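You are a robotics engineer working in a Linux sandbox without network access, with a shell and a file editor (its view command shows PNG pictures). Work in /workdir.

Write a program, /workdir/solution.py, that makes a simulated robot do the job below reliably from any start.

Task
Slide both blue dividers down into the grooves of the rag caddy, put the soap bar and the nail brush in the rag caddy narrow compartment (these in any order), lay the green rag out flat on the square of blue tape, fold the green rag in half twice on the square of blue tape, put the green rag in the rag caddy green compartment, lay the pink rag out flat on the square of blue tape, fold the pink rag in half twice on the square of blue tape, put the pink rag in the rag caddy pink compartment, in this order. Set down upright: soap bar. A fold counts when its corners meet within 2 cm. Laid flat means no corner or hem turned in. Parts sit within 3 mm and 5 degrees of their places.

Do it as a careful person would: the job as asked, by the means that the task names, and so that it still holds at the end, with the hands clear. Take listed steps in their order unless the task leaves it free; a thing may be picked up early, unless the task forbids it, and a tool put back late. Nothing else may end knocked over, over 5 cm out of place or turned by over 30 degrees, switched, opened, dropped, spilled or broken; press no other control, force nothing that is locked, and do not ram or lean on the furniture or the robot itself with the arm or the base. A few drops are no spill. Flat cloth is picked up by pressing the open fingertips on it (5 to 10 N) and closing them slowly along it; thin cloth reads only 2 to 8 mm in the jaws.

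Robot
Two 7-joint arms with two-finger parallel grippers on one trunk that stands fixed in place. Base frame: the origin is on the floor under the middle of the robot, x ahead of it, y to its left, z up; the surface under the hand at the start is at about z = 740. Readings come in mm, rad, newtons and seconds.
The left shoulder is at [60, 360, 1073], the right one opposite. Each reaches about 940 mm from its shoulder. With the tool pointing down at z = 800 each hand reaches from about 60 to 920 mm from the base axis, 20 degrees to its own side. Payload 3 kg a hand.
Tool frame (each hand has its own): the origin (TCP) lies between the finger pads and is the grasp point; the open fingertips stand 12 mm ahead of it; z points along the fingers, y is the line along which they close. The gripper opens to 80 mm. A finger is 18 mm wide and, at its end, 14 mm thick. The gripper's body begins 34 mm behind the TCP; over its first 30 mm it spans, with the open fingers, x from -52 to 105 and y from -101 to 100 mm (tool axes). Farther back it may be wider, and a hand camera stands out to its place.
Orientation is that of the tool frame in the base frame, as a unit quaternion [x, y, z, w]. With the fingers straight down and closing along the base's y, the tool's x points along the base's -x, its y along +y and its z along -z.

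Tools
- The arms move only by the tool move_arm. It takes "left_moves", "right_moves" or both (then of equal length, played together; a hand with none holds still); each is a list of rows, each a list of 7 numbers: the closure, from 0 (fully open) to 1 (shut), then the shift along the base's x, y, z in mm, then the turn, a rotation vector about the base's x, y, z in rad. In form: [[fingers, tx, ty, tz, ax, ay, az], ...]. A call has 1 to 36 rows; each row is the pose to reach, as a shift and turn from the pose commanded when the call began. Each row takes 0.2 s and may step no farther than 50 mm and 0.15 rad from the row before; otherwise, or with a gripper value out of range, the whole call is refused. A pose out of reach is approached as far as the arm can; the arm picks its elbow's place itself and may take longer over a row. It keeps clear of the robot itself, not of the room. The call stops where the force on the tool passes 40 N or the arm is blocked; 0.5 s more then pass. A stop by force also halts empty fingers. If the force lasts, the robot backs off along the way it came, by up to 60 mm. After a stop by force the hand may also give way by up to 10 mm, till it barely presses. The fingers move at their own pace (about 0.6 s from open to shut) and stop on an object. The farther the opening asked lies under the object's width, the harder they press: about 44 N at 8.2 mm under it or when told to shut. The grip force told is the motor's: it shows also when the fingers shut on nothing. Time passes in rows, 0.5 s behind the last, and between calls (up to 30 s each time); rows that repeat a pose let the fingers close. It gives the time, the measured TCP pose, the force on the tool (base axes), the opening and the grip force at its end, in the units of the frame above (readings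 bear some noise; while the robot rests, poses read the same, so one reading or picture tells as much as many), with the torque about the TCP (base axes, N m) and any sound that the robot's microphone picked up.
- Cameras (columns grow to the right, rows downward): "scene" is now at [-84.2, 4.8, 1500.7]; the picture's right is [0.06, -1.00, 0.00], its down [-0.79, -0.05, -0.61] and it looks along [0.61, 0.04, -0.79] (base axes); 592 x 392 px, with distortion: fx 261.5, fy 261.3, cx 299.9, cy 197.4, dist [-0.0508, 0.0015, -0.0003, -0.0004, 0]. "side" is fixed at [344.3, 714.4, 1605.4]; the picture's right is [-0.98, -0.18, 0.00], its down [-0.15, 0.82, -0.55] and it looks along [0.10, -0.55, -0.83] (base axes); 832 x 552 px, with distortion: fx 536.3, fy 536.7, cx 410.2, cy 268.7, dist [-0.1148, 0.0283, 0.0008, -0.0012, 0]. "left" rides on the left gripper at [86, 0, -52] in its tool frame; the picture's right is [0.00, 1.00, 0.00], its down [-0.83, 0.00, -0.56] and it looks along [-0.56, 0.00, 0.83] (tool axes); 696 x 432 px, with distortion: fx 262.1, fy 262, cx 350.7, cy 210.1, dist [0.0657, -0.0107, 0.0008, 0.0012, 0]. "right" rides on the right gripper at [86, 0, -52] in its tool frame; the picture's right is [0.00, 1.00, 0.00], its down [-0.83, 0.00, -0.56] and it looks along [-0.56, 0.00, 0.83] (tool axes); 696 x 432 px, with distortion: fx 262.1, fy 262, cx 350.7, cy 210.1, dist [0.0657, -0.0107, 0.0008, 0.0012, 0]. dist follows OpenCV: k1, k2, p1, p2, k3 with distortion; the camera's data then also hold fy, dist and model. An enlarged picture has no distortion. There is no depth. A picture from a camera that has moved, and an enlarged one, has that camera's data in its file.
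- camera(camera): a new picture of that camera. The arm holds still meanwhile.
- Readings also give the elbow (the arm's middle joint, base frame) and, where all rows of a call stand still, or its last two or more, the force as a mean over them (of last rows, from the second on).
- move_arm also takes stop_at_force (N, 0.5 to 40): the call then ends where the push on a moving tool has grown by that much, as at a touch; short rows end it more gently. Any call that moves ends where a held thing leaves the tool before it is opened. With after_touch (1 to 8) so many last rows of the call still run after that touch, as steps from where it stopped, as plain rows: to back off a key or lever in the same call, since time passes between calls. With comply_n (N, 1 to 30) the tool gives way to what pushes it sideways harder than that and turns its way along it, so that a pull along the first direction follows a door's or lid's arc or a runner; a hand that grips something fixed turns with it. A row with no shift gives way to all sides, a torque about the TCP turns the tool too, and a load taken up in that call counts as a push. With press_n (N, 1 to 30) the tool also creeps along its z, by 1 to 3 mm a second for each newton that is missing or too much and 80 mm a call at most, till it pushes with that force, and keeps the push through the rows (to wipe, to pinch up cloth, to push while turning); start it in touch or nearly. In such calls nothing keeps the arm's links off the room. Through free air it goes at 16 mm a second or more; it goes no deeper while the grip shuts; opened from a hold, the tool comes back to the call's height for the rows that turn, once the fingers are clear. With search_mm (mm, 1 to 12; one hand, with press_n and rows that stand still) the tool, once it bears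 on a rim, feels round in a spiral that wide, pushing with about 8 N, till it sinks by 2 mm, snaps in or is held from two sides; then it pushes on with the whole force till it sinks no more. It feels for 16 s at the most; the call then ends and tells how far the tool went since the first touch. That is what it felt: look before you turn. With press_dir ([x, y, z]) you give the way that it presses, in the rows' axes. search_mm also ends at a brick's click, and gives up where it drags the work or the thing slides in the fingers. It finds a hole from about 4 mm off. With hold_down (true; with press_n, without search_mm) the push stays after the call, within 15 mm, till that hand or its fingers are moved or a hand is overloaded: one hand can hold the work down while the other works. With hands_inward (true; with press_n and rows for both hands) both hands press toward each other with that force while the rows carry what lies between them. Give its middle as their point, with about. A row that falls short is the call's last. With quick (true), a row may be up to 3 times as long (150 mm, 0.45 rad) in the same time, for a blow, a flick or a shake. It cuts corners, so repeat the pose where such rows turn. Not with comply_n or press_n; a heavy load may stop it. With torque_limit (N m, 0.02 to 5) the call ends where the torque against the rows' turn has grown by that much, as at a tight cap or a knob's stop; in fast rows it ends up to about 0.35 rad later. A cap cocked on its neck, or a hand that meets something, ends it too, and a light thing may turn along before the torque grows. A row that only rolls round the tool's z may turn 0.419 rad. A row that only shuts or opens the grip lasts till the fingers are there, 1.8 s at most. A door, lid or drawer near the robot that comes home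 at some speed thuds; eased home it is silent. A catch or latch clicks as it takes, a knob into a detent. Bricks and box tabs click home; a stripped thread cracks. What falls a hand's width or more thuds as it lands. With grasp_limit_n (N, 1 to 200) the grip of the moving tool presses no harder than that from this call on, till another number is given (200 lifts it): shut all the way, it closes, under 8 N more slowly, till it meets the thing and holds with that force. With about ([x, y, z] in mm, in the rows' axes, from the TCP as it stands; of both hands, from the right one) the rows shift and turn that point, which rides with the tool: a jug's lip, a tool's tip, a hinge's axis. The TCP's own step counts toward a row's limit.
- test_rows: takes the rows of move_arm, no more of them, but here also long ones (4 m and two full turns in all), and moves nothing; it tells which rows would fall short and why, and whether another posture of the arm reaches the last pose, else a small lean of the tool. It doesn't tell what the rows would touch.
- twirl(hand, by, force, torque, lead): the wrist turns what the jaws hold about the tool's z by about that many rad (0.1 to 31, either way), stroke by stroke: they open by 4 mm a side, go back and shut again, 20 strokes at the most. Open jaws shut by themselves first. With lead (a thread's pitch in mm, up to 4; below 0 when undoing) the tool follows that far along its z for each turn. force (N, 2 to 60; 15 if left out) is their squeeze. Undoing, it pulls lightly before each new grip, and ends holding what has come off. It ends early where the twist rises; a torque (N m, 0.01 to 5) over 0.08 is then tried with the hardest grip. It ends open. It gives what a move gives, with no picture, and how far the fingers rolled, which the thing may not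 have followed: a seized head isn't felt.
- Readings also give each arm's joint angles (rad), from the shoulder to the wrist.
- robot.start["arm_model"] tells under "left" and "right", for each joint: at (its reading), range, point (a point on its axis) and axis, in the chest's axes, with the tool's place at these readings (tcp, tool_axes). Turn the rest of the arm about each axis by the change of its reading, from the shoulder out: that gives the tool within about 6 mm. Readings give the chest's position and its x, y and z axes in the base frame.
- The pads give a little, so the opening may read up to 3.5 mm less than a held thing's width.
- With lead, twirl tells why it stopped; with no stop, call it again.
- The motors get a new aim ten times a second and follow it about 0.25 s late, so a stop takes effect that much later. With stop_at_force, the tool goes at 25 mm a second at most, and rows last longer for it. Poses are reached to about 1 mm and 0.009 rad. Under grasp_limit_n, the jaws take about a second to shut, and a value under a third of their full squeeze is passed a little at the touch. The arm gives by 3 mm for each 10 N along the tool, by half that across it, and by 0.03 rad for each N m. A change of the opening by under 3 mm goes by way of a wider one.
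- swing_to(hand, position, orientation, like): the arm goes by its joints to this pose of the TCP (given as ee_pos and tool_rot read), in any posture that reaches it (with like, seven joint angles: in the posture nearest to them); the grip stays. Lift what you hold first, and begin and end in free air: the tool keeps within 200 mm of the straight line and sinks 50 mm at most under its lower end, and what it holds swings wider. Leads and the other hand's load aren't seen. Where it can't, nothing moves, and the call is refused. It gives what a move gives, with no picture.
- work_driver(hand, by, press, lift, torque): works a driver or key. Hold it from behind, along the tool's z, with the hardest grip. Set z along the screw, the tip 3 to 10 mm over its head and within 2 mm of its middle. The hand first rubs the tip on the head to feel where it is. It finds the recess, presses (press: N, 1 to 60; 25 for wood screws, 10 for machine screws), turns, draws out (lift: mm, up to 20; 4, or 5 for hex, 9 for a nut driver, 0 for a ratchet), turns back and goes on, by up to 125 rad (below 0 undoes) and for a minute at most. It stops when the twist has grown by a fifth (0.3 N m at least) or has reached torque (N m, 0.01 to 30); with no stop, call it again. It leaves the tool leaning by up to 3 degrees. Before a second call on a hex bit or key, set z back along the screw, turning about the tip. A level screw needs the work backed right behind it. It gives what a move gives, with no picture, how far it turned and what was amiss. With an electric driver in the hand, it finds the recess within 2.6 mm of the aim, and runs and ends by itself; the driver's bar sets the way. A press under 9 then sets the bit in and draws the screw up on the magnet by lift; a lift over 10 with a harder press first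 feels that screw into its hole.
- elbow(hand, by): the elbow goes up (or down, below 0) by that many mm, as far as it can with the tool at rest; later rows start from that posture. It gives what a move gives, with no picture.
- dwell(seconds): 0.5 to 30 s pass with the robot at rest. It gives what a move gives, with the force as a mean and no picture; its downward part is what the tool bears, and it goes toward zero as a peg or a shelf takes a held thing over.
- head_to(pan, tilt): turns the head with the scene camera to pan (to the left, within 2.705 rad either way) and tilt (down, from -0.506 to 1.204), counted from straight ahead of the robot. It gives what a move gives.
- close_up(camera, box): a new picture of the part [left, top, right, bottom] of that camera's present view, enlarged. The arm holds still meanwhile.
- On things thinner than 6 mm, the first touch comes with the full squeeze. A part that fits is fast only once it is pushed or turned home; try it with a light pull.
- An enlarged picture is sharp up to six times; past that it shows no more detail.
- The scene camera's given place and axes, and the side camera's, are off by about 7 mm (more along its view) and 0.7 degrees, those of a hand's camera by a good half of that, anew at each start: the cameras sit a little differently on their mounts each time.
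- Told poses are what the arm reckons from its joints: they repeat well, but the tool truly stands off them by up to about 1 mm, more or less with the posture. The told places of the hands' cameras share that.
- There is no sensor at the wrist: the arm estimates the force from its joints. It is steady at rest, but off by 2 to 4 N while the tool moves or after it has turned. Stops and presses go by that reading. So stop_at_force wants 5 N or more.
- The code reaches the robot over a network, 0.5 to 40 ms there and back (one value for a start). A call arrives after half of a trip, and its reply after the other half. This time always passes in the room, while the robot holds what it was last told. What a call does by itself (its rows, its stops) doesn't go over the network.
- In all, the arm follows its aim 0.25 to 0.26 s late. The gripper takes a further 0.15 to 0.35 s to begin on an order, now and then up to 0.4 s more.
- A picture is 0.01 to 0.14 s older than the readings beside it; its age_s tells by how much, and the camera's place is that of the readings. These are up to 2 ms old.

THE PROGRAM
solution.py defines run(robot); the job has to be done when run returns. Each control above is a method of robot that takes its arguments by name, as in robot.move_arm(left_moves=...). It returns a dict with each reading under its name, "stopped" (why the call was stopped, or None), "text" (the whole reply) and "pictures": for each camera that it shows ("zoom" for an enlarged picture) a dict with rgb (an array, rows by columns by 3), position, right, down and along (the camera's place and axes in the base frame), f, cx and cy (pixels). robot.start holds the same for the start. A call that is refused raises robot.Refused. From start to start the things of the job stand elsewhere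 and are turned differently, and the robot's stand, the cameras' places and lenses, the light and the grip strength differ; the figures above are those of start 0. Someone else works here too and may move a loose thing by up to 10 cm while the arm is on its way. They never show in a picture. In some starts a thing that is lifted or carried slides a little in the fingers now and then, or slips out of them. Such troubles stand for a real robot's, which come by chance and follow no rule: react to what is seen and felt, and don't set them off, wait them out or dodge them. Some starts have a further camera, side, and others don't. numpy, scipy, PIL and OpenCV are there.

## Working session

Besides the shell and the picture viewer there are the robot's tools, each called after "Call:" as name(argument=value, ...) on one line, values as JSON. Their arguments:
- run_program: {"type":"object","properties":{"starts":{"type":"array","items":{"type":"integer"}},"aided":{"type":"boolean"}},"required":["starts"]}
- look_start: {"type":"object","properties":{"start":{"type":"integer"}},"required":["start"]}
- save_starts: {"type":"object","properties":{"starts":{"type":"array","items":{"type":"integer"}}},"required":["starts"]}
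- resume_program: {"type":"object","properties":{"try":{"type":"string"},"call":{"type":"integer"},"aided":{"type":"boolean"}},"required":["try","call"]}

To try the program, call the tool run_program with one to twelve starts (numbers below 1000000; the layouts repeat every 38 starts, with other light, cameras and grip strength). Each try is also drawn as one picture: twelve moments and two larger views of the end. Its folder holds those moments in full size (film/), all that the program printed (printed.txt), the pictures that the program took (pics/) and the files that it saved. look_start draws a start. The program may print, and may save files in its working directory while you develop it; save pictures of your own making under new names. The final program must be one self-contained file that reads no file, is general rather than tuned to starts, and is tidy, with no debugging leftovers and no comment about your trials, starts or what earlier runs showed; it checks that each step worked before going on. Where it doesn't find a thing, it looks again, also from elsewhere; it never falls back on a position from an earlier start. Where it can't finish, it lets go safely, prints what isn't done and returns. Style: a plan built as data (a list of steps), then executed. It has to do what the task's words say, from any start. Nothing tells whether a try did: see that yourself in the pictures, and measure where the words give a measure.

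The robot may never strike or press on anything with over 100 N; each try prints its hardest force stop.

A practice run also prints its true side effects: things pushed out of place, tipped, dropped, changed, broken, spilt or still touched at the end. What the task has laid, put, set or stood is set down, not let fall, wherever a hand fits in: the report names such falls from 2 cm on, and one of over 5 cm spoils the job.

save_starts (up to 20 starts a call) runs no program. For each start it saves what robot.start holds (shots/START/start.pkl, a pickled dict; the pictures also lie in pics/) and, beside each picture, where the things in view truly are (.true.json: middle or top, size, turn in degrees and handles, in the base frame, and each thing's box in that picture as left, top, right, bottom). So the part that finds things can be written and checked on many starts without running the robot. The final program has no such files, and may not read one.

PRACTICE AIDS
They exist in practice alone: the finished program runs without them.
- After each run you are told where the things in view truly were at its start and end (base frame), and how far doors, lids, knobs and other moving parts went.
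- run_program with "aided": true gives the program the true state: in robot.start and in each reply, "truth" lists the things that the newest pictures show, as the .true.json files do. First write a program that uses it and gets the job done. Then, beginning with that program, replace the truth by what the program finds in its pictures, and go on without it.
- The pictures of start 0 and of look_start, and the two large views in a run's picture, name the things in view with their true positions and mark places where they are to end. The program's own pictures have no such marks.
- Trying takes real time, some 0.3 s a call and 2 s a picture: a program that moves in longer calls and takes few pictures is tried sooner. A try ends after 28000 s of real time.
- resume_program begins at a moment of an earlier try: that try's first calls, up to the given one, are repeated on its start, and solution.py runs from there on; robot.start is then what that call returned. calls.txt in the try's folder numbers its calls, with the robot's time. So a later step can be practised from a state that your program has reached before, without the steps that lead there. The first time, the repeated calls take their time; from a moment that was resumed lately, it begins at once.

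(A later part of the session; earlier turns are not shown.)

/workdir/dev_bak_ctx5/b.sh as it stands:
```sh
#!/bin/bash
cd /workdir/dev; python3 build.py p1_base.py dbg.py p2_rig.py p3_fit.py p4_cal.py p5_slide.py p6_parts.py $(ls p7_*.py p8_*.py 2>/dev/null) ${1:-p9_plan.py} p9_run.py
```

```bash
cd /workdir/dev; ls -la; wc -l p*.py dbg.py; cat b.sh; cat p9_plan.py p9_run.py; cat dbg.py
```

```text
total 280
drwxr-xr-x 3 agent agent  4096 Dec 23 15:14 .
drwxr-xr-x 8 agent agent  4096 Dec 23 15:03 ..
-rwxr-xr-x 1 agent agent   193 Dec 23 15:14 b.sh
-rw-r--r-- 1 agent agent   350 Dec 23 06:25 build.py
-rwxr-xr-x 1 agent agent   168 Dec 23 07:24 bv.sh
-rw-r--r-- 1 agent agent  8841 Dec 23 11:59 dbg.py
-rw-r--r-- 1 agent agent  2078 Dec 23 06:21 ik.py
-rw-r--r-- 1 agent agent  1386 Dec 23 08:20 ikpose.py
-rw-r--r-- 1 agent agent   377 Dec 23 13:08 lg.py
-rw-r--r-- 1 agent agent   610 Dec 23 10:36 lint.py
-rw-r--r-- 1 agent agent  1266 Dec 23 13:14 mkres.py
-rw-r--r-- 1 agent agent   955 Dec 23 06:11 mont.py
-rw-r--r-- 1 agent agent   588 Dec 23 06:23 off.py
-rw-r--r-- 1 agent agent   986 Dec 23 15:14 offv.py
drwxr-xr-x 2 agent agent  4096 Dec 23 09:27 old
-rw-r--r-- 1 agent agent  9545 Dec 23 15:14 p1_base.py
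-rw-r--r-- 1 agent agent  9884 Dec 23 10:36 p2_rig.py
-rw-r--r-- 1 agent agent 10108 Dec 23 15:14 p3_fit.py
-rw-r--r-- 1 agent agent  1714 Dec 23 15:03 p4_cal.py
-rw-r--r-- 1 agent agent 14841 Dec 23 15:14 p5_slide.py
-rw-r--r-- 1 agent agent 12054 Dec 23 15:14 p6_parts.py
-rw-r--r-- 1 agent agent 14818 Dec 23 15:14 p6_recover.py
-rw-r--r-- 1 agent agent  7730 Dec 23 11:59 p7_a_see.py
-rw-r--r-- 1 agent agent 10338 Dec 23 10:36 p7_b_hang.py
-rw-r--r-- 1 agent agent  5265 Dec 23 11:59 p7_c_flat.py
-rw-r--r-- 1 agent agent  6209 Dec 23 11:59 p7_d_fold.py
-rw-r--r-- 1 agent agent   732 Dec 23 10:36 p9_plan.py
-rw-r--r-- 1 agent agent   480 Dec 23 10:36 p9_run.py
-rw-r--r-- 1 agent agent  1417 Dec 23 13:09 pairs.py
-rw-r--r-- 1 agent agent   734 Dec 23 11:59 plan_cloth.py
-rw-r--r-- 1 agent agent  2072 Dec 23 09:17 plan_view.py
-rwxr-xr-x 1 agent agent   254 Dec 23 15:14 res.sh
-rw-r--r-- 1 agent agent  1983 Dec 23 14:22 res_run.py
-rw-r--r-- 1 agent agent  1544 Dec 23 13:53 scans.py
-rw-r--r-- 1 agent agent   436 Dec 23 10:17 sum.py
-rw-r--r-- 1 agent agent  1353 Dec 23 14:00 t_air.py
-rw-r--r-- 1 agent agent   768 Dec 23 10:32 t_b.py
-rw-r--r-- 1 agent agent  1748 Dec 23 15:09 t_brush.py
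-rw-r--r-- 1 agent agent  1332 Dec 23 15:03 t_cal.py
-rw-r--r-- 1 agent agent   334 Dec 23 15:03 t_cal2.py
-rw-r--r-- 1 agent agent  1627 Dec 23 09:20 t_hull.py
-rw-r--r-- 1 agent agent   681 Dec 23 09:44 t_jaws.py
-rw-r--r-- 1 agent agent  1146 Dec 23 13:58 t_m.py
-rw-r--r-- 1 agent agent  1034 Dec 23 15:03 t_pack.py
-rw-r--r-- 1 agent agent  1378 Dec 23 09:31 t_plan.py
-rw-r--r-- 1 agent agent  1221 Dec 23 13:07 tr2.py
-rw-r--r-- 1 agent agent     3 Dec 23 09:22 var.py
-rw-r--r-- 1 agent agent  2361 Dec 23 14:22 x1.py
-rw-r--r-- 1 agent agent   962 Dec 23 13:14 xlib.py
   266 p1_base.py
   211 p2_rig.py
   197 p3_fit.py
    30 p4_cal.py
   323 p5_slide.py
   273 p6_parts.py
   272 p6_recover.py
   165 p7_a_see.py
   200 p7_b_hang.py
   104 p7_c_flat.py
   120 p7_d_fold.py
    17 p9_plan.py
    13 p9_run.py
    25 pairs.py
    22 plan_cloth.py
    32 plan_view.py
   121 dbg.py
  2391 total
#!/bin/bash
cd /workdir/dev; python3 build.py p1_base.py dbg.py p2_rig.py p3_fit.py p4_cal.py p5_slide.py p6_parts.py p6_recover.py $(ls p7_*.py p8_*.py 2>/dev/null) ${1:-p9_plan.py} p9_run.py


PLAN = [
    ("find the square of tape", find_square),
    ("find the caddy and the board", lambda job: survey(job, job.caddy, job.board)),
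    ("slide the caddy clear of the square", place_caddy),
    ("bring the board within reach", fetch_board),
    ("measure the caddy", learn_caddy),
    ("slide the first divider into its grooves", lambda job: fit_divider(job, 0)),
    ("slide the second divider into its grooves", lambda job: fit_divider(job, 1)),
    ("put the nail brush in", lambda job: stand_in_caddy(job, job.brush, -22.0)),
    ("put the soap bar in", lambda job: stand_in_caddy(job, job.soap, 33.0)),
    ("slide the board clear of the square", clear_board),
    ("put the board and the caddy back", put_back),
]


def run(robot):
    dbg_truth(robot.start)  #D
    job = Job(robot)
    for title, step in PLAN:
        log('=====', title); dbg_state(job)  #D
        try:
            step(job)
        except Trouble as trouble:
            log('TROUBLE', trouble); print('TROUBLE', title, trouble); break  #D
        except Exception:  #D
            import traceback; log(traceback.format_exc()); print('CRASH', title); break  #D
    job.rig.park()
    job.rig.look('scene'); log('done')  #D


import time, pickle
_log = open('log.txt', 'w')
_T0 = time.time()
_G = {'n': 0, 'truth': {}, 'clock': 0, 'calls': 0}
np.set_printoptions(precision=1, suppress=True, linewidth=200)
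def log(*a):
    print(f"{_G['clock']:.0f}s c{_G['calls']}", *a, file=_log, flush=True)
def dbg_reply(rig, control, reply):
    _G['calls'] += 1
    _G['clock'] = reply.get('clock', _G['clock'])
    if reply.get('stopped'): log('   STOP', reply['stopped'][8:75])
    extra = [l for l in reply['text'].split('\n') if control == 'move_arm' and not l.startswith(('clock', 'left_', 'right_', 'chest', 'head', 'left joints', 'right joints', 'stopped', 'hardest', 'stops so'))]
    if extra: log('   TEXT', ' | '.join(extra)[:220])
    dbg_truth(reply)
def dbg_truth(reply):
    if reply.get('truth'):
        _G['truth'].pop('dividers', None) if any(t['name'] == 'divider' for t in reply['truth']) else None
        for t in reply['truth']:
            if t['name'] == 'divider': _G['truth'].setdefault('dividers', []).append(t)
            else: _G['truth'][t['name']] = t
def tpose(name):
    t = _G['truth'].get(name)
    return vec(*(t.get('centre') or t['top'])[:2], math.radians(t['yaw'])) if t else None
def dbg_pose(tag, name, *poses):
    t = tpose(name)
    log(tag, name, _G.get('fit'), *[np.r_[p[:2], math.degrees(p[2])] if t is None else np.r_[p[:2] - t[:2], math.degrees(wrap(p[2] - t[2]))] for p in poses])
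def dbg_box(tag, name, placed):
    ts = _G['truth'].get('dividers', []) if name == 'divider' else [_G['truth'][name]] if name in _G['truth'] else []
    t = min(ts, key=lambda t: norm(t['centre'] - placed[:3, 3])) if ts else None
    log(tag, name, _G.get('fit'), placed[:3, 3], 'tilt', round(math.degrees(math.acos(min(1, placed[2, 2]))), 1), *(['err', placed[:3, 3] - t['centre'], 'true tilt', t['tilt']] if t else []))
def say(rig, tag, *hands):
    log(tag, *[f"| {h[0]} p{rig.place(h)} y{math.degrees(rig.state(h)[3]):.1f} F{rig.force(h)} w{rig.width(h)}" for h in hands or HANDS])
def true_rag(colour):
    t = _G['truth'].get(colour + ' rag')
    if not t: return None
    c = np.array(t['own_corners'])
    log('      TRUE', colour, c.astype(int).tolist(), 'sides', np.round(np.linalg.norm(c - np.roll(c, -1, 0), axis=1)).astype(int).tolist(), 'open', t['lies_open'], 'top', t['top_z'])
    return c
def dbg_top(top, tag, lines=(), dots=(), colour=None):
    im = np.ascontiguousarray(np.clip(top.rgb * top.seen[..., None], 0, 255).astype(np.uint8)[::-1, ::-1, ::-1])
    def px(P):
        c = top.cells(np.array(P)); return np.rint(np.stack([top.seen.shape[1] - 1 - c[..., 1], top.seen.shape[0] - 1 - c[..., 0]], -1)).astype(np.int32)
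    for l in lines: cv2.polylines(im, [px(l)], True, (255, 255, 255), 1)
    for d in dots: cv2.circle(im, tuple(px(d).tolist()), 4, (0, 0, 255), -1)
    t = _G['truth'].get(str(colour) + ' rag')
    for i, c in enumerate(t['own_corners'] if t else []):
        cv2.circle(im, tuple(px(c).tolist()), 3, (0, 0, 0), 1); cv2.putText(im, str(i), tuple((px(c) + 4).tolist()), 0, 0.45, (0, 0, 0))
    _G['n'] += 1
    cv2.putText(im, f"{_G['n']} {tag}", (4, im.shape[0] - 6), 0, 0.6, (0, 255, 255), 2)
    cv2.imwrite(f"d{_G['n']:02d}_{tag.split()[0]}.jpg", im)
def keep(views, tag, **more):
    out = [dict(rgb=v.rgb.astype(np.uint8), camera=v.camera, view=dict(position=v.place, right=v.axes[0], down=v.axes[1], along=v.axes[2], f=v.focal[0], fy=v.focal[1], cx=v.centre[0], cy=v.centre[1], dist=v.dist), wood=v.wood, truth=dict(_G['truth']), **more) for v in views]
    _G['n'] += 1
    pickle.dump(out, open(f"k{_G['n']:02d}_{tag}.pkl", 'wb'))
def dbg_state(job):
    rig = job.rig
    st = dict(fix={k: v.tolist() for k, v in rig.fix.items()}, wood={k: v.tolist() for k, v in rig.wood.items()}, posture=rig.posture, gap=rig.gap,
              square=None if job.square is None else job.square.tolist(), things=[(None if t.pose is None else t.pose.tolist(), None if t.home is None else t.home.tolist()) for t in (job.caddy, job.board)])
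    _G.setdefault('states', {})[_G['calls']] = st
    pickle.dump(_G['states'], open('states.pkl', 'wb'))
def dbg_name(tag, ext='jpg'):
    _G['n'] += 1
    return f"d{_G['n']:02d}_{tag}.{ext}"
def dbg_outline(o, colour, corners, hems):
    c = true_rag(colour)
    cc = [p for _, p in o.clean_corners()]
    err = [] if c is None else [np.round(min((p - k[:2] for k in c), key=norm)).astype(int).tolist() for p in cc]
    log(f'OUTLINE area {o.area / RAG ** 2:.3f} corners {len(cc)} err {err} hems {len(hems)} flat {corners is not None}')
    dbg_top(o.top, f'outline {o.area / RAG ** 2:.2f} h{len(hems)}', [], cc, colour)
    pickle.dump(dict(rgb=o.top.rgb.astype(np.uint8), tint=o.top.tint.astype(np.float16), low=o.top.low, truth=c, colour=colour), open(f"d{_G['n']:02d}_top.pkl", 'wb'))
def dbg_scan(profiles, fit, colour):
    tr = []
    for p in profiles:
        if p.truth:
            k = np.array(p.truth['own_corners']); tr.append(to_own(p.pose, k[np.argmin(k[:, 2])]))
    log('SCAN length', round(HANG_Z - fit.x[2]), 'tip', fit.x, 'miss', np.abs(fit.fun).max().round(1), *(['true', np.mean(tr, 0), np.ptp(tr, axis=0), 'corner drops', np.sort(HANG_Z - k[:, 2]).astype(int)] if tr else []))
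    ims = []
    for p in profiles:
        im = np.ascontiguousarray(np.clip(p.rgb, 0, 255).astype(np.uint8)[::-1, :, ::-1])
        cv2.drawContours(im, cv2.findContours(p.mask[::-1].astype(np.uint8), cv2.RETR_EXTERNAL, cv2.CHAIN_APPROX_NONE)[0], -1, (255, 255, 255), 1)
        ims.append(im[:, 70:-70])
    im = np.zeros((300, 200, 3), np.uint8)
    for dz, col in ((56, (0, 0, 200)), (36, (0, 160, 0)), (17, (255, 80, 0))):
        for c in section(profiles, fit.x, dz): cv2.circle(im, (int(100 + c[0]), int(150 - c[1])), 1, col, -1)
    for e, w in hems_of(section(profiles, fit.x, 56)): cv2.line(im, (int(100 + e[0]), int(150 - e[1])), (int(100 + e[0] + 20 * w[0]), int(150 - e[1] - 20 * w[1])), (255, 255, 255))
    cv2.circle(im, (100, 150), 2, (0, 255, 255), -1); cv2.circle(im, (int(100 + fit.x[0]), int(150 - fit.x[1])), 2, (255, 255, 255), -1)
    name = dbg_name('scan'); cv2.imwrite(name, np.hstack(ims + [im]))
    pickle.dump([{k: (v.astype(np.uint8) if k == 'rgb' else v) for k, v in p.__dict__.items()} for p in profiles], open(name[:-3] + 'pkl', 'wb'))
def dbg_took(rig, free, colour, before, profile, goal, miss):
    after = rig.look(free); t = _G['truth'].get(colour + ' rag')
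    log('TOOK', free, 'w', rig.width(free), 'miss', miss, 'off', rig.place(free) - goal, 'corners at', np.sort(np.linalg.norm(np.array(t['own_corners']) - rig.place(free), axis=1)).astype(int) if t else '')
    ims = [cv2.resize(v.rgb[::-1, 150:-150, ::-1].astype(np.uint8), (275, 300)) for v in (before, after)]
    cv2.imwrite(dbg_name('took'), np.hstack([np.ascontiguousarray(np.clip(profile.rgb, 0, 255).astype(np.uint8)[::-1, 70:-70, ::-1])] + ims))
def dbg_side(rig, middle):
    v = rig.zoom('scene', box_corners(vec(10, 200, 160), middle - (0, 0, 130)))
    cv2.imwrite(dbg_name('spread'), v.rgb[..., ::-1].astype(np.uint8))
def dbg_corner(colour, before, after):
    t = _G['truth'].get(colour + ' rag')
    if t: log('   corner err scene', *[min((p - np.array(k[:2]) for k in t['own_corners']), key=norm) for p in (before, after)])
def dbg_spread(tag, colour, pose=None, own=(0, 0)):
    t = _G['truth'].get(colour + ' rag')
    if not t: return
    c = np.array(t['own_corners']); c = c if pose is None else to_own(pose, c) - (*own, TABLE)
    c = c[np.argsort(c[:, 2])]
    log(tag, colour, 'spread', np.linalg.norm(c[:, None] - c[None], axis=2).max().round(1), c.round().astype(int).tolist(), 'top', t['top_z'], 'open', t['lies_open'])
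def dbg_strip(o, colour, pose, own, sides):
    t = _G['truth'].get(colour + ' rag')
    if t:
        c = to_own(pose, np.array(t['own_corners'])) - (0, sides.mean(), TABLE); c = c[np.lexsort((c[:, 2], c[:, 1] > 0))]
        log('FOLD1 miss', c[1] - c[0], c[3] - c[2], 'corners', c.round().astype(int).tolist(), 'top', t['top_z'])
    log('   strip slant', round(pose[2], 3), 'x', np.percentile(own[:, 0], (0.5, 99.5)), 'y', np.ptp(sides).round(1), 'area', round(o.area / RAG ** 2, 3))
    dbg_top(o.top, 'strip', [], [], colour)
    pickle.dump(dict(rgb=o.top.rgb.astype(np.uint8), tint=o.top.tint.astype(np.float16), low=o.top.low, step=o.top.step, truth=t, colour=colour), open(f"d{_G['n']:02d}_strip.pkl", 'wb'))
def dbg_pack(o, colour):
    ex, ey = o.extent(vec(1, 0)), o.extent(vec(0, 1))
    dbg_spread('FOLD2', colour, vec(ex[1], ey[0], 0))
    log('   pack', np.ptp(ex).round(1), np.ptp(ey).round(1), 'area', round(o.area / RAG ** 2, 3))
    dbg_top(o.top, 'pack', [], [], colour)
    pickle.dump(dict(rgb=o.top.rgb.astype(np.uint8), tint=o.top.tint.astype(np.float16), low=o.top.low, step=o.top.step, truth=_G['truth'].get(colour + ' rag'), colour=colour), open(f"d{_G['n']:02d}_pack.pkl", 'wb'))
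```

```bash
cd /workdir/dev; cat p1_base.py p2_rig.py
```

```text
"""Fits out a rag caddy, then flattens, folds and stows two rags.

Lengths are in mm and angles in rad. Places are in the base frame unless they are called own.
A pose is (x, y, yaw) on the table; a frame is a 4 x 4 matrix from own to base coordinates.
"""
import collections
import itertools
import math

import cv2
import numpy as np
from scipy import ndimage, optimize
from scipy.spatial.transform import Rotation

HANDS = ("left", "right")
OTHER = {"left": "right", "right": "left"}
SIGN = {"left": 1.0, "right": -1.0}
SHOULDER = {"left": np.array([60.0, 360.0]), "right": np.array([60.0, -360.0])}
TABLE = 740.0
TIP = 12.0
TOUCH = TABLE + TIP
DOWN = np.diag([-1.0, 1.0, -1.0])
QUARTER = math.pi / 2


class Trouble(Exception):
    """A step cannot be finished."""


class Dropped(Exception):
    """A hand has missed or lost what it was to hold."""


# ---------------------------------------------------------------- geometry


def vec(*values):
    return np.array(values, float)


def at(xy, z):
    return vec(xy[0], xy[1], z)


def norm(v):
    return float(np.linalg.norm(v))


def unit(v):
    return np.asarray(v, float) / max(norm(v), 1e-9)


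def heading(angle):
    return vec(math.cos(angle), math.sin(angle))


def bearing(v):
    return math.atan2(v[1], v[0])


def left_of(v):
    return vec(-v[1], v[0])


def wrap(angle, period=2 * math.pi):
    return (angle + period / 2) % period - period / 2


def turn(rotvec):
    return Rotation.from_rotvec(rotvec).as_matrix()


def rotvec_of(matrix):
    return Rotation.from_matrix(matrix).as_rotvec()


def to_world(pose, points):
    points = np.array(points, float)
    c, s = math.cos(pose[2]), math.sin(pose[2])
    points[..., :2] = points[..., :2] @ np.array([[c, s], [-s, c]]) + pose[:2]
    return points


def to_own(pose, points):
    points = np.array(points, float)
    c, s = math.cos(pose[2]), math.sin(pose[2])
    points[..., :2] = (points[..., :2] - pose[:2]) @ np.array([[c, -s], [s, c]])
    return points


def frame(origin, axes=np.eye(3)):
    matrix = np.eye(4)
    matrix[:3, :3], matrix[:3, 3] = axes, origin
    return matrix


def frame_of(pose, z=TABLE):
    return frame(at(pose, z), turn([0, 0, pose[2]]))


def pose_of(matrix):
    return vec(matrix[0, 3], matrix[1, 3], bearing(matrix[:, 0]))


def carried(matrix, points):
    return np.asarray(points, float) @ matrix[:3, :3].T + matrix[:3, 3]


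def rectangle(half_x, half_y, centre=(0.0, 0.0)):
    return np.array([[-1, -1], [1, -1], [1, 1], [-1, 1]]) * vec(half_x, half_y) + centre


def box_corners(half, centre=(0.0, 0.0, 0.0)):
    return lattice((-1, 1), (-1, 1), (-1, 1)) * half + centre


def lattice(*axes):
    """All points whose coordinates are taken from the axes."""
    return np.stack(np.meshgrid(*axes, indexing="ij"), -1).reshape(-1, len(axes)).astype(float)


def meets_box(eye, ways, half):
    """At which share of each way from the eye it enters a box that lies round the origin; infinite if it passes by."""
    first, second = (-half - eye) / (ways + 1e-9), (half - eye) / (ways + 1e-9)
    enters, leaves = np.minimum(first, second).max(axis=-1), np.maximum(first, second).min(axis=-1)
    return np.where((enters <= leaves) & (leaves > 0), enters, np.inf)


def in_box(own, half_x, half_y, centre=(0.0, 0.0)):
    return (np.abs(own[..., 0] - centre[0]) <= half_x) & (np.abs(own[..., 1] - centre[1]) <= half_y)


def clearance(a, b):
    """The gap between two convex polygons, taken across their sides; below zero where they overlap."""
    sides = np.r_[a - np.roll(a, 1, axis=0), b - np.roll(b, 1, axis=0)]
    normals = sides[:, ::-1] * (1, -1) / np.maximum(np.linalg.norm(sides, axis=1, keepdims=True), 1e-9)
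    p, q = a @ normals.T, b @ normals.T
    return float(np.maximum(p.min(axis=0) - q.max(axis=0), q.min(axis=0) - p.max(axis=0)).max())


# ---------------------------------------------------------------- pictures


class View:
    """A picture with its camera's geometry, corrected by fix (a turn and a shift in the camera's axes)."""

    def __init__(self, picture, camera, fix, wood=None):
        self.camera = camera
        self.rgb = np.asarray(picture["rgb"], np.float32)
        self.size = vec(self.rgb.shape[1], self.rgb.shape[0])
        self.told_place = np.array(picture["position"], float)
        u, _, vt = np.linalg.svd(np.array([picture["right"], picture["down"], picture["along"]], float))
        self.told_axes = u @ vt
        self.focal = vec(picture["f"], picture.get("fy") or picture["f"])
        self.centre = vec(picture["cx"], picture["cy"])
        self.dist = np.zeros(5) if picture.get("dist") is None else np.array(picture["dist"], float)
        self.wood = wood
        self.correct(fix)

    def correct(self, fix):
        self.axes = turn(fix[:3]) @ self.told_axes
        self.place = self.told_place + fix[3:] @ self.told_axes

    def project(self, points):
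        local = (np.asarray(points, float) - self.place) @ self.axes.T
        depth = np.maximum(local[..., 2], 1.0)
        x, y = local[..., 0] / depth, local[..., 1] / depth
        k1, k2, p1, p2, k3 = self.dist
        r2 = np.minimum(x * x + y * y, 3.5)
        gain = 1 + r2 * (k1 + r2 * (k2 + r2 * k3))
        u = x * gain + 2 * p1 * x * y + p2 * (r2 + 2 * x * x)
        v = y * gain + 2 * p2 * x * y + p1 * (r2 + 2 * y * y)
        return np.stack([u, v], -1) * self.focal + self.centre

    def rays(self, pixels):
        pixels = np.asarray(pixels, float)
        flat = ((pixels - self.centre) / self.focal).reshape(-1, 1, 2)
        criteria = (cv2.TERM_CRITERIA_COUNT, 20, 0)
        flat = cv2.undistortPointsIter(flat, np.eye(3), self.dist, None, None, criteria).reshape(-1, 2)
        return (np.c_[flat, np.ones(len(flat))] @ self.axes).reshape(*pixels.shape[:-1], 3)

    def on_level(self, pixels, z):
        rays = self.rays(pixels)
        return self.place + rays * ((z - self.place[2]) / rays[..., 2])[..., None]

    def inside(self, pixels, margin=1.0):
        return np.all((pixels >= margin) & (pixels <= self.size - 1 - margin), axis=-1)

    def sample(self, pixels):
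        maps = np.asarray(pixels, np.float32)
        return cv2.remap(self.rgb, maps[..., 0], maps[..., 1], cv2.INTER_LINEAR, borderMode=cv2.BORDER_REPLICATE)

    def tint(self, rgb):
        """Red and blue against green, with the table's wood at zero, and brightness; all on a log scale."""
        red, green, blue = np.moveaxis(np.log(rgb + 4.0), -1, 0)
        return np.stack([red - green - self.wood[0], blue - green - self.wood[1], green], -1)

    def mask(self, colour):
        return has_colour(self.tint(cv2.GaussianBlur(self.rgb, (0, 0), 0.7)), colour)


def has_colour(tint, name):
    red, blue = tint[..., 0], tint[..., 1]
    if name == "green":
        return (red < -0.2) & (blue < 0.02 - 0.35 * (red + 0.2)) & (blue > -0.6)
    if name == "pink":
        return (red > 0.02) & (blue > 0.19) & (blue < 0.62)
    if name == "blue":
        return (red < -0.28) & (blue > 0.42)
    if name == "yellow":
        return (blue < -0.42) & (red < 0.16) & (red > -0.2)
    if name == "brown":
        return (red > 0.06) & (red < 0.45) & (blue < 0.1) & (blue > -0.45)
    if name == "bristly":
        pale = (red < -0.04) & (red > -0.25) & (blue > 0.08) & (blue < 0.4)
        return pale | has_colour(tint, "brown") & (blue < -0.03)
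    if name == "wood":
        return (red > -0.15) & (red < 0.4) & (blue < 0.17) & (blue > -0.45)
    raise ValueError(name)


class TopView:
    """A picture redrawn as a map of the level z; rows run along x and columns along y."""

    def __init__(self, view, low, high, z, step):
        self.low, self.step = np.array(low, float), step
        xs, ys = np.arange(low[0], high[0], step), np.arange(low[1], high[1], step)
        self.grid = np.stack(np.meshgrid(xs, ys, indexing="ij"), -1)
        pixels = view.project(np.dstack([self.grid, np.full(self.grid.shape[:2], z)]))
        self.seen = view.inside(pixels)
        self.rgb = view.sample(pixels)
        self.tint = view.tint(cv2.GaussianBlur(self.rgb, (0, 0), 0.8))

    def mask(self, colour):
        if colour != "dark":
            return has_colour(self.tint, colour) & self.seen
        light = self.tint[..., 2]
        surround = ndimage.grey_closing(ndimage.uniform_filter(light, 3), size=int(130 / self.step))
        return (light < surround - 0.35) & self.seen & ~self.mask("green") & ~self.mask("pink")

    def world(self, cells):
        return self.low + np.asarray(cells, float) * self.step

    def cells(self, points):
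        return (np.asarray(points, float)[..., :2] - self.low) / self.step

    def lookup(self, layer, points):
        cells = np.rint(self.cells(points)).astype(int)
        valid = np.all((cells >= 0) & (cells < layer.shape[:2]), axis=-1)
        cells = np.clip(cells, 0, np.array(layer.shape[:2]) - 1)
        return layer[cells[..., 0], cells[..., 1]] * valid


def wood_tint(view):
    """The commonest tint on the table top, which takes out a camera's colour cast."""
    view.wood = np.zeros(2)
    top = TopView(view, (280, -450), (900, 600), TABLE, 4.0)
    tints = top.tint[top.seen][:, :2]
    tints = tints[(tints[:, 0] > 0.0) & (tints[:, 0] < 0.4) & (tints[:, 1] < -0.12) & (tints[:, 1] > -0.55)]
    if len(tints) < 200:
        return vec(0.17, -0.31)
    wood = np.median(tints, axis=0)
    for radius in (0.1, 0.07, 0.05, 0.04):
        near = np.linalg.norm(tints - wood, axis=1) < radius
        wood = np.median(tints[near], axis=0) if near.any() else wood
    return wood


# ---------------------------------------------------------------- the robot

NEAREST, FARTHEST, STRETCHED = 340.0, 770.0, 795.0
TRAVEL = TABLE + 150


def reach_of(hand, xy):
    return norm(np.asarray(xy)[:2] - SHOULDER[hand])


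def reaches(hand, xy, near=NEAREST, far=FARTHEST):
    return near <= reach_of(hand, xy) <= far


def within_reach(hand, xy):
    outward = np.asarray(xy)[:2] - SHOULDER[hand]
    return SHOULDER[hand] + unit(outward) * np.clip(norm(outward), NEAREST + 20, FARTHEST - 20)


def eased(hand, xy, radius=NEAREST):
    """The place, moved ahead as far as it takes to keep the radius from the shoulder."""
    aside = xy[1] - SHOULDER[hand][1]
    return vec(max(xy[0], SHOULDER[hand][0] + math.sqrt(max(radius ** 2 - aside ** 2, 0))), xy[1])


def middle_yaw(hand, xy):
    """The yaw at which the last joint is in the middle of its range."""
    return bearing(np.asarray(xy)[:2] - SHOULDER[hand]) - SIGN[hand] * math.pi / 4


def wrist_room(hand, xy, yaw):
    return 2.86 - abs(yaw - middle_yaw(hand, xy))


def easy_yaw(hand, xy, yaw, period=math.pi):
    """Of the yaws that are the same but for the period, the one that suits the wrist best."""
    best = middle_yaw(hand, xy) + SIGN[hand] * (0.38 if period < 4 else 0.0)
    return best + wrap(yaw - best, period)


def facing(hand):
    """The yaw at which a hand closes along x and its camera looks toward the other hand."""
    return -SIGN[hand] * QUARTER


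def lean(hand, xy, yaw):
    """Pitch and roll that stretch the arm's reach to a far point, or ease the elbow at a near one."""
    outward = np.asarray(xy)[:2] - SHOULDER[hand]
    amount = np.interp(norm(outward), (240, 330, 780, 835, 880), (-0.3, 0, 0, 0.22, 0.55))
    ahead = heading(yaw)
    return {"pitch": -amount * unit(outward) @ ahead, "roll": amount * unit(outward) @ left_of(ahead)}


def attitude(yaw, pitch, roll):
    """Fingers down and closing across the heading yaw; pitch leans the tips toward the hand's camera."""
    return turn([0, 0, yaw]) @ turn([roll, 0, 0]) @ turn([0, pitch, 0]) @ DOWN


def angles_of(axes):
    yaw, roll, pitch = Rotation.from_matrix(axes @ DOWN).as_euler("ZXY")
    return yaw, pitch, roll


class Aim:
    """A waypoint of one hand; what is left out stays as it is.

    pace is the longest step of a row, and rows the least count of them; a gentle move starts and ends softly."""

    def __init__(self, place=None, yaw=None, pitch=None, roll=None, gap=None, pace=48.0, rows=1, gentle=False):
        self.values = list([None] * 3 if place is None else place) + [yaw, pitch, roll, gap]
        self.pace, self.rows, self.gentle = pace, rows, gentle

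    def after(self, before):
        return np.array([b if v is None else v for v, b in zip(self.values, before)], float)


def height(z, **options):
    return Aim((None, None, z), **options)


class Rig:
    """The arms and cameras, in absolute poses: place, yaw, pitch, roll and the gap between the fingers."""

    def __init__(self, robot):
        self.robot = robot
        self.reading = robot.start
        self.posture = {hand: robot.start[hand + "_joint angles"] for hand in HANDS}
        self.gap = {hand: self.width(hand) for hand in HANDS}
        self.fix = {camera: np.zeros(6) for camera in HANDS + ("scene",)}
        self.wood, self.wide = {}, {}
        for camera in self.fix:
            if camera not in robot.start["pictures"]: continue  #D
            self.wide[camera] = View(robot.start["pictures"][camera], camera, self.fix[camera])
            self.wood[camera] = self.wide[camera].wood = wood_tint(self.wide[camera])

    def place(self, hand):
        return np.array(self.reading[hand + "_ee_pos"], float)

    def tool(self, hand):
        return frame(self.place(hand), Rotation.from_quat(self.reading[hand + "_tool_rot"]).as_matrix())

    def force(self, hand):
        return np.array(self.reading[hand + "_contact_force"], float)

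    def width(self, hand):
        return float(self.reading[hand + "_width"])

    def state(self, hand):
        """Place, yaw, pitch, roll and gap; the last joint tells which way round the yaw has gone."""
        yaw, pitch, roll = angles_of(self.tool(hand)[:3, :3])
        rough = bearing(self.place(hand)[:2] - SHOULDER[hand]) + SIGN[hand] * self.reading[hand + "_joint angles"][6]
        return np.r_[self.place(hand), rough + wrap(yaw - rough), pitch, roll, self.gap[hand]]

    def call(self, control, **arguments):
        reply = getattr(self.robot, control)(**arguments)
        if "left_ee_pos" in reply:
            self.reading = reply
        dbg_reply(self, control, reply)  #D
        return reply

    def move(self, paths, rest=0, **options):
        """Takes each hand in paths through its list of aims, in step. Returns why it stopped, or None."""
        tracks = {hand: [self.state(hand)] for hand in paths}
        for index in range(max(len(path) for path in paths.values())):
            aims = {hand: path[index] if index < len(path) else Aim() for hand, path in paths.items()}
            changes = {hand: aim.after(tracks[hand][-1]) - tracks[hand][-1] for hand, aim in aims.items()}
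            gentle = any(aim.gentle for aim in aims.values())
            steps = max(max(norm(c[:3]) / aims[h].pace, (norm(c[3:5]) + abs(c[5])) / 0.14) for h, c in changes.items())
            count = max(math.ceil(steps * (1.9 if gentle else 1)), *(aim.rows for aim in aims.values()))
            shares = np.arange(1, count + 1) / count
            if gentle:
                shares = shares ** 3 * (10 - 15 * shares + 6 * shares ** 2)
            for hand, track in tracks.items():
                track += list(track[-1] + shares[:, None] * changes[hand])
        for track in tracks.values():
            track += [track[-1]] * rest
        for first in range(0, len(next(iter(tracks.values()))) - 1, 36):
            rows = {}
            for hand, track in tracks.items():
                origin, part = track[first], track[first + 1:first + 37]
                rows[hand + "_moves"] = [
                    [float(np.clip(1 - s[6] / 80, 0, 1)), *(s[:3] - origin[:3]).tolist(),
                     *rotvec_of(attitude(*s[3:6]) @ attitude(*origin[3:6]).T).tolist()] for s in part]
                self.gap[hand] = part[-1][6]
            stopped = self.call("move_arm", **rows, **options)["stopped"]
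            if stopped:
                return stopped
        return None

    def go(self, hand, *aims, **options):
        return self.move({hand: list(aims)}, **options)

    def aim_at(self, hand, tool, **options):
        """The aim that brings the tool to a frame, by the shorter way round."""
        yaw, pitch, roll = angles_of(tool[:3, :3])
        return Aim(tool[:3, 3], easy_yaw(hand, tool[:3, 3], yaw, 2 * math.pi), pitch, roll, **options)

    def travel(self, hand, xy, z, yaw, pitch=0.0, roll=0.0, gap=None, pace=48.0):
        """Rises clear of the things on the table, crosses over and comes down at the place."""
        start = self.place(hand)
        level = max(z, min(start[2], TRAVEL + 60), TRAVEL if norm(start[:2] - xy[:2]) > 30 else 0)
        aims = [height(level, pace=pace)] if start[2] < level - 20 and start[2] < TRAVEL else []
        middle = (start[:2] + xy[:2]) / 2
        if reach_of(hand, middle) < NEAREST and norm(start[:2] - xy[:2]) > 150:
            aims.append(Aim(at(within_reach(hand, middle), level), pace=pace))
        aims.append(Aim(at(xy, level), yaw, pitch, roll, gap, pace))
        if level > z:
            aims.append(height(z, pace=pace))
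        return self.go(hand, *aims, rest=1)

    def park(self, *hands):
        """Raises the hands out of the scene camera's way and brings strayed elbows back."""
        spots = {hand: vec(580, SIGN[hand] * 385, TABLE + 410) for hand in hands or HANDS}
        away = [hand for hand, spot in spots.items() if norm(self.place(hand) - spot) > 15]
        if away:
            self.move({h: [Aim(at(eased(h, self.place(h)), max(self.place(h)[2], TRAVEL))),
                           Aim(at(eased(h, self.place(h)) + (0, SIGN[h] * 70), max(self.place(h)[2], TRAVEL + 60))),
                           Aim(spots[h], 0, 0, 0)] for h in away})
        for hand in away:
            elbow = self.reading[hand + "_elbow"]
            joints = self.reading[hand + "_joint angles"]
            if abs(elbow[1] - SHOULDER[hand][1]) > 70 or abs(joints[0]) > 0.9:
                try:
                    self.call("swing_to", hand=hand, position=spots[hand].tolist(), orientation=[0, 1, 0, 0],
                              like=self.posture[hand])
                except self.robot.Refused:
                    pass

    def look(self, camera):
        picture = self.call("camera", camera=camera)["pictures"][camera]
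        self.wide[camera] = View(picture, camera, self.fix[camera], self.wood[camera])
        return self.wide[camera]

    def zoom(self, camera, points):
        """A close-up that takes in the points. A hand's camera must have had a look from its present pose."""
        wide = self.wide[camera]
        wide.correct(self.fix[camera])
        pixels = wide.project(points).reshape(-1, 2)
        low, high = pixels.min(axis=0), pixels.max(axis=0)
        half = wide.size / 2 * np.clip(np.max((high - low + 4) / wide.size), 1 / 6, 1)
        middle = np.clip((low + high) / 2, half, wide.size - half)
        box = [int(v) for v in np.r_[np.floor(middle - half), np.floor(middle + half)]]
        picture = self.call("close_up", camera=camera, box=box)["pictures"]["zoom"]
        return View(picture, camera, self.fix[camera], self.wood[camera])

    def overview(self, low, high):
        """The scene camera's close-up of a part of the table."""
        low, high = np.asarray(low, float), np.asarray(high, float)
        return self.zoom("scene", box_corners(at((high - low) / 2, 15), at((low + high) / 2, TABLE + 15)))
```

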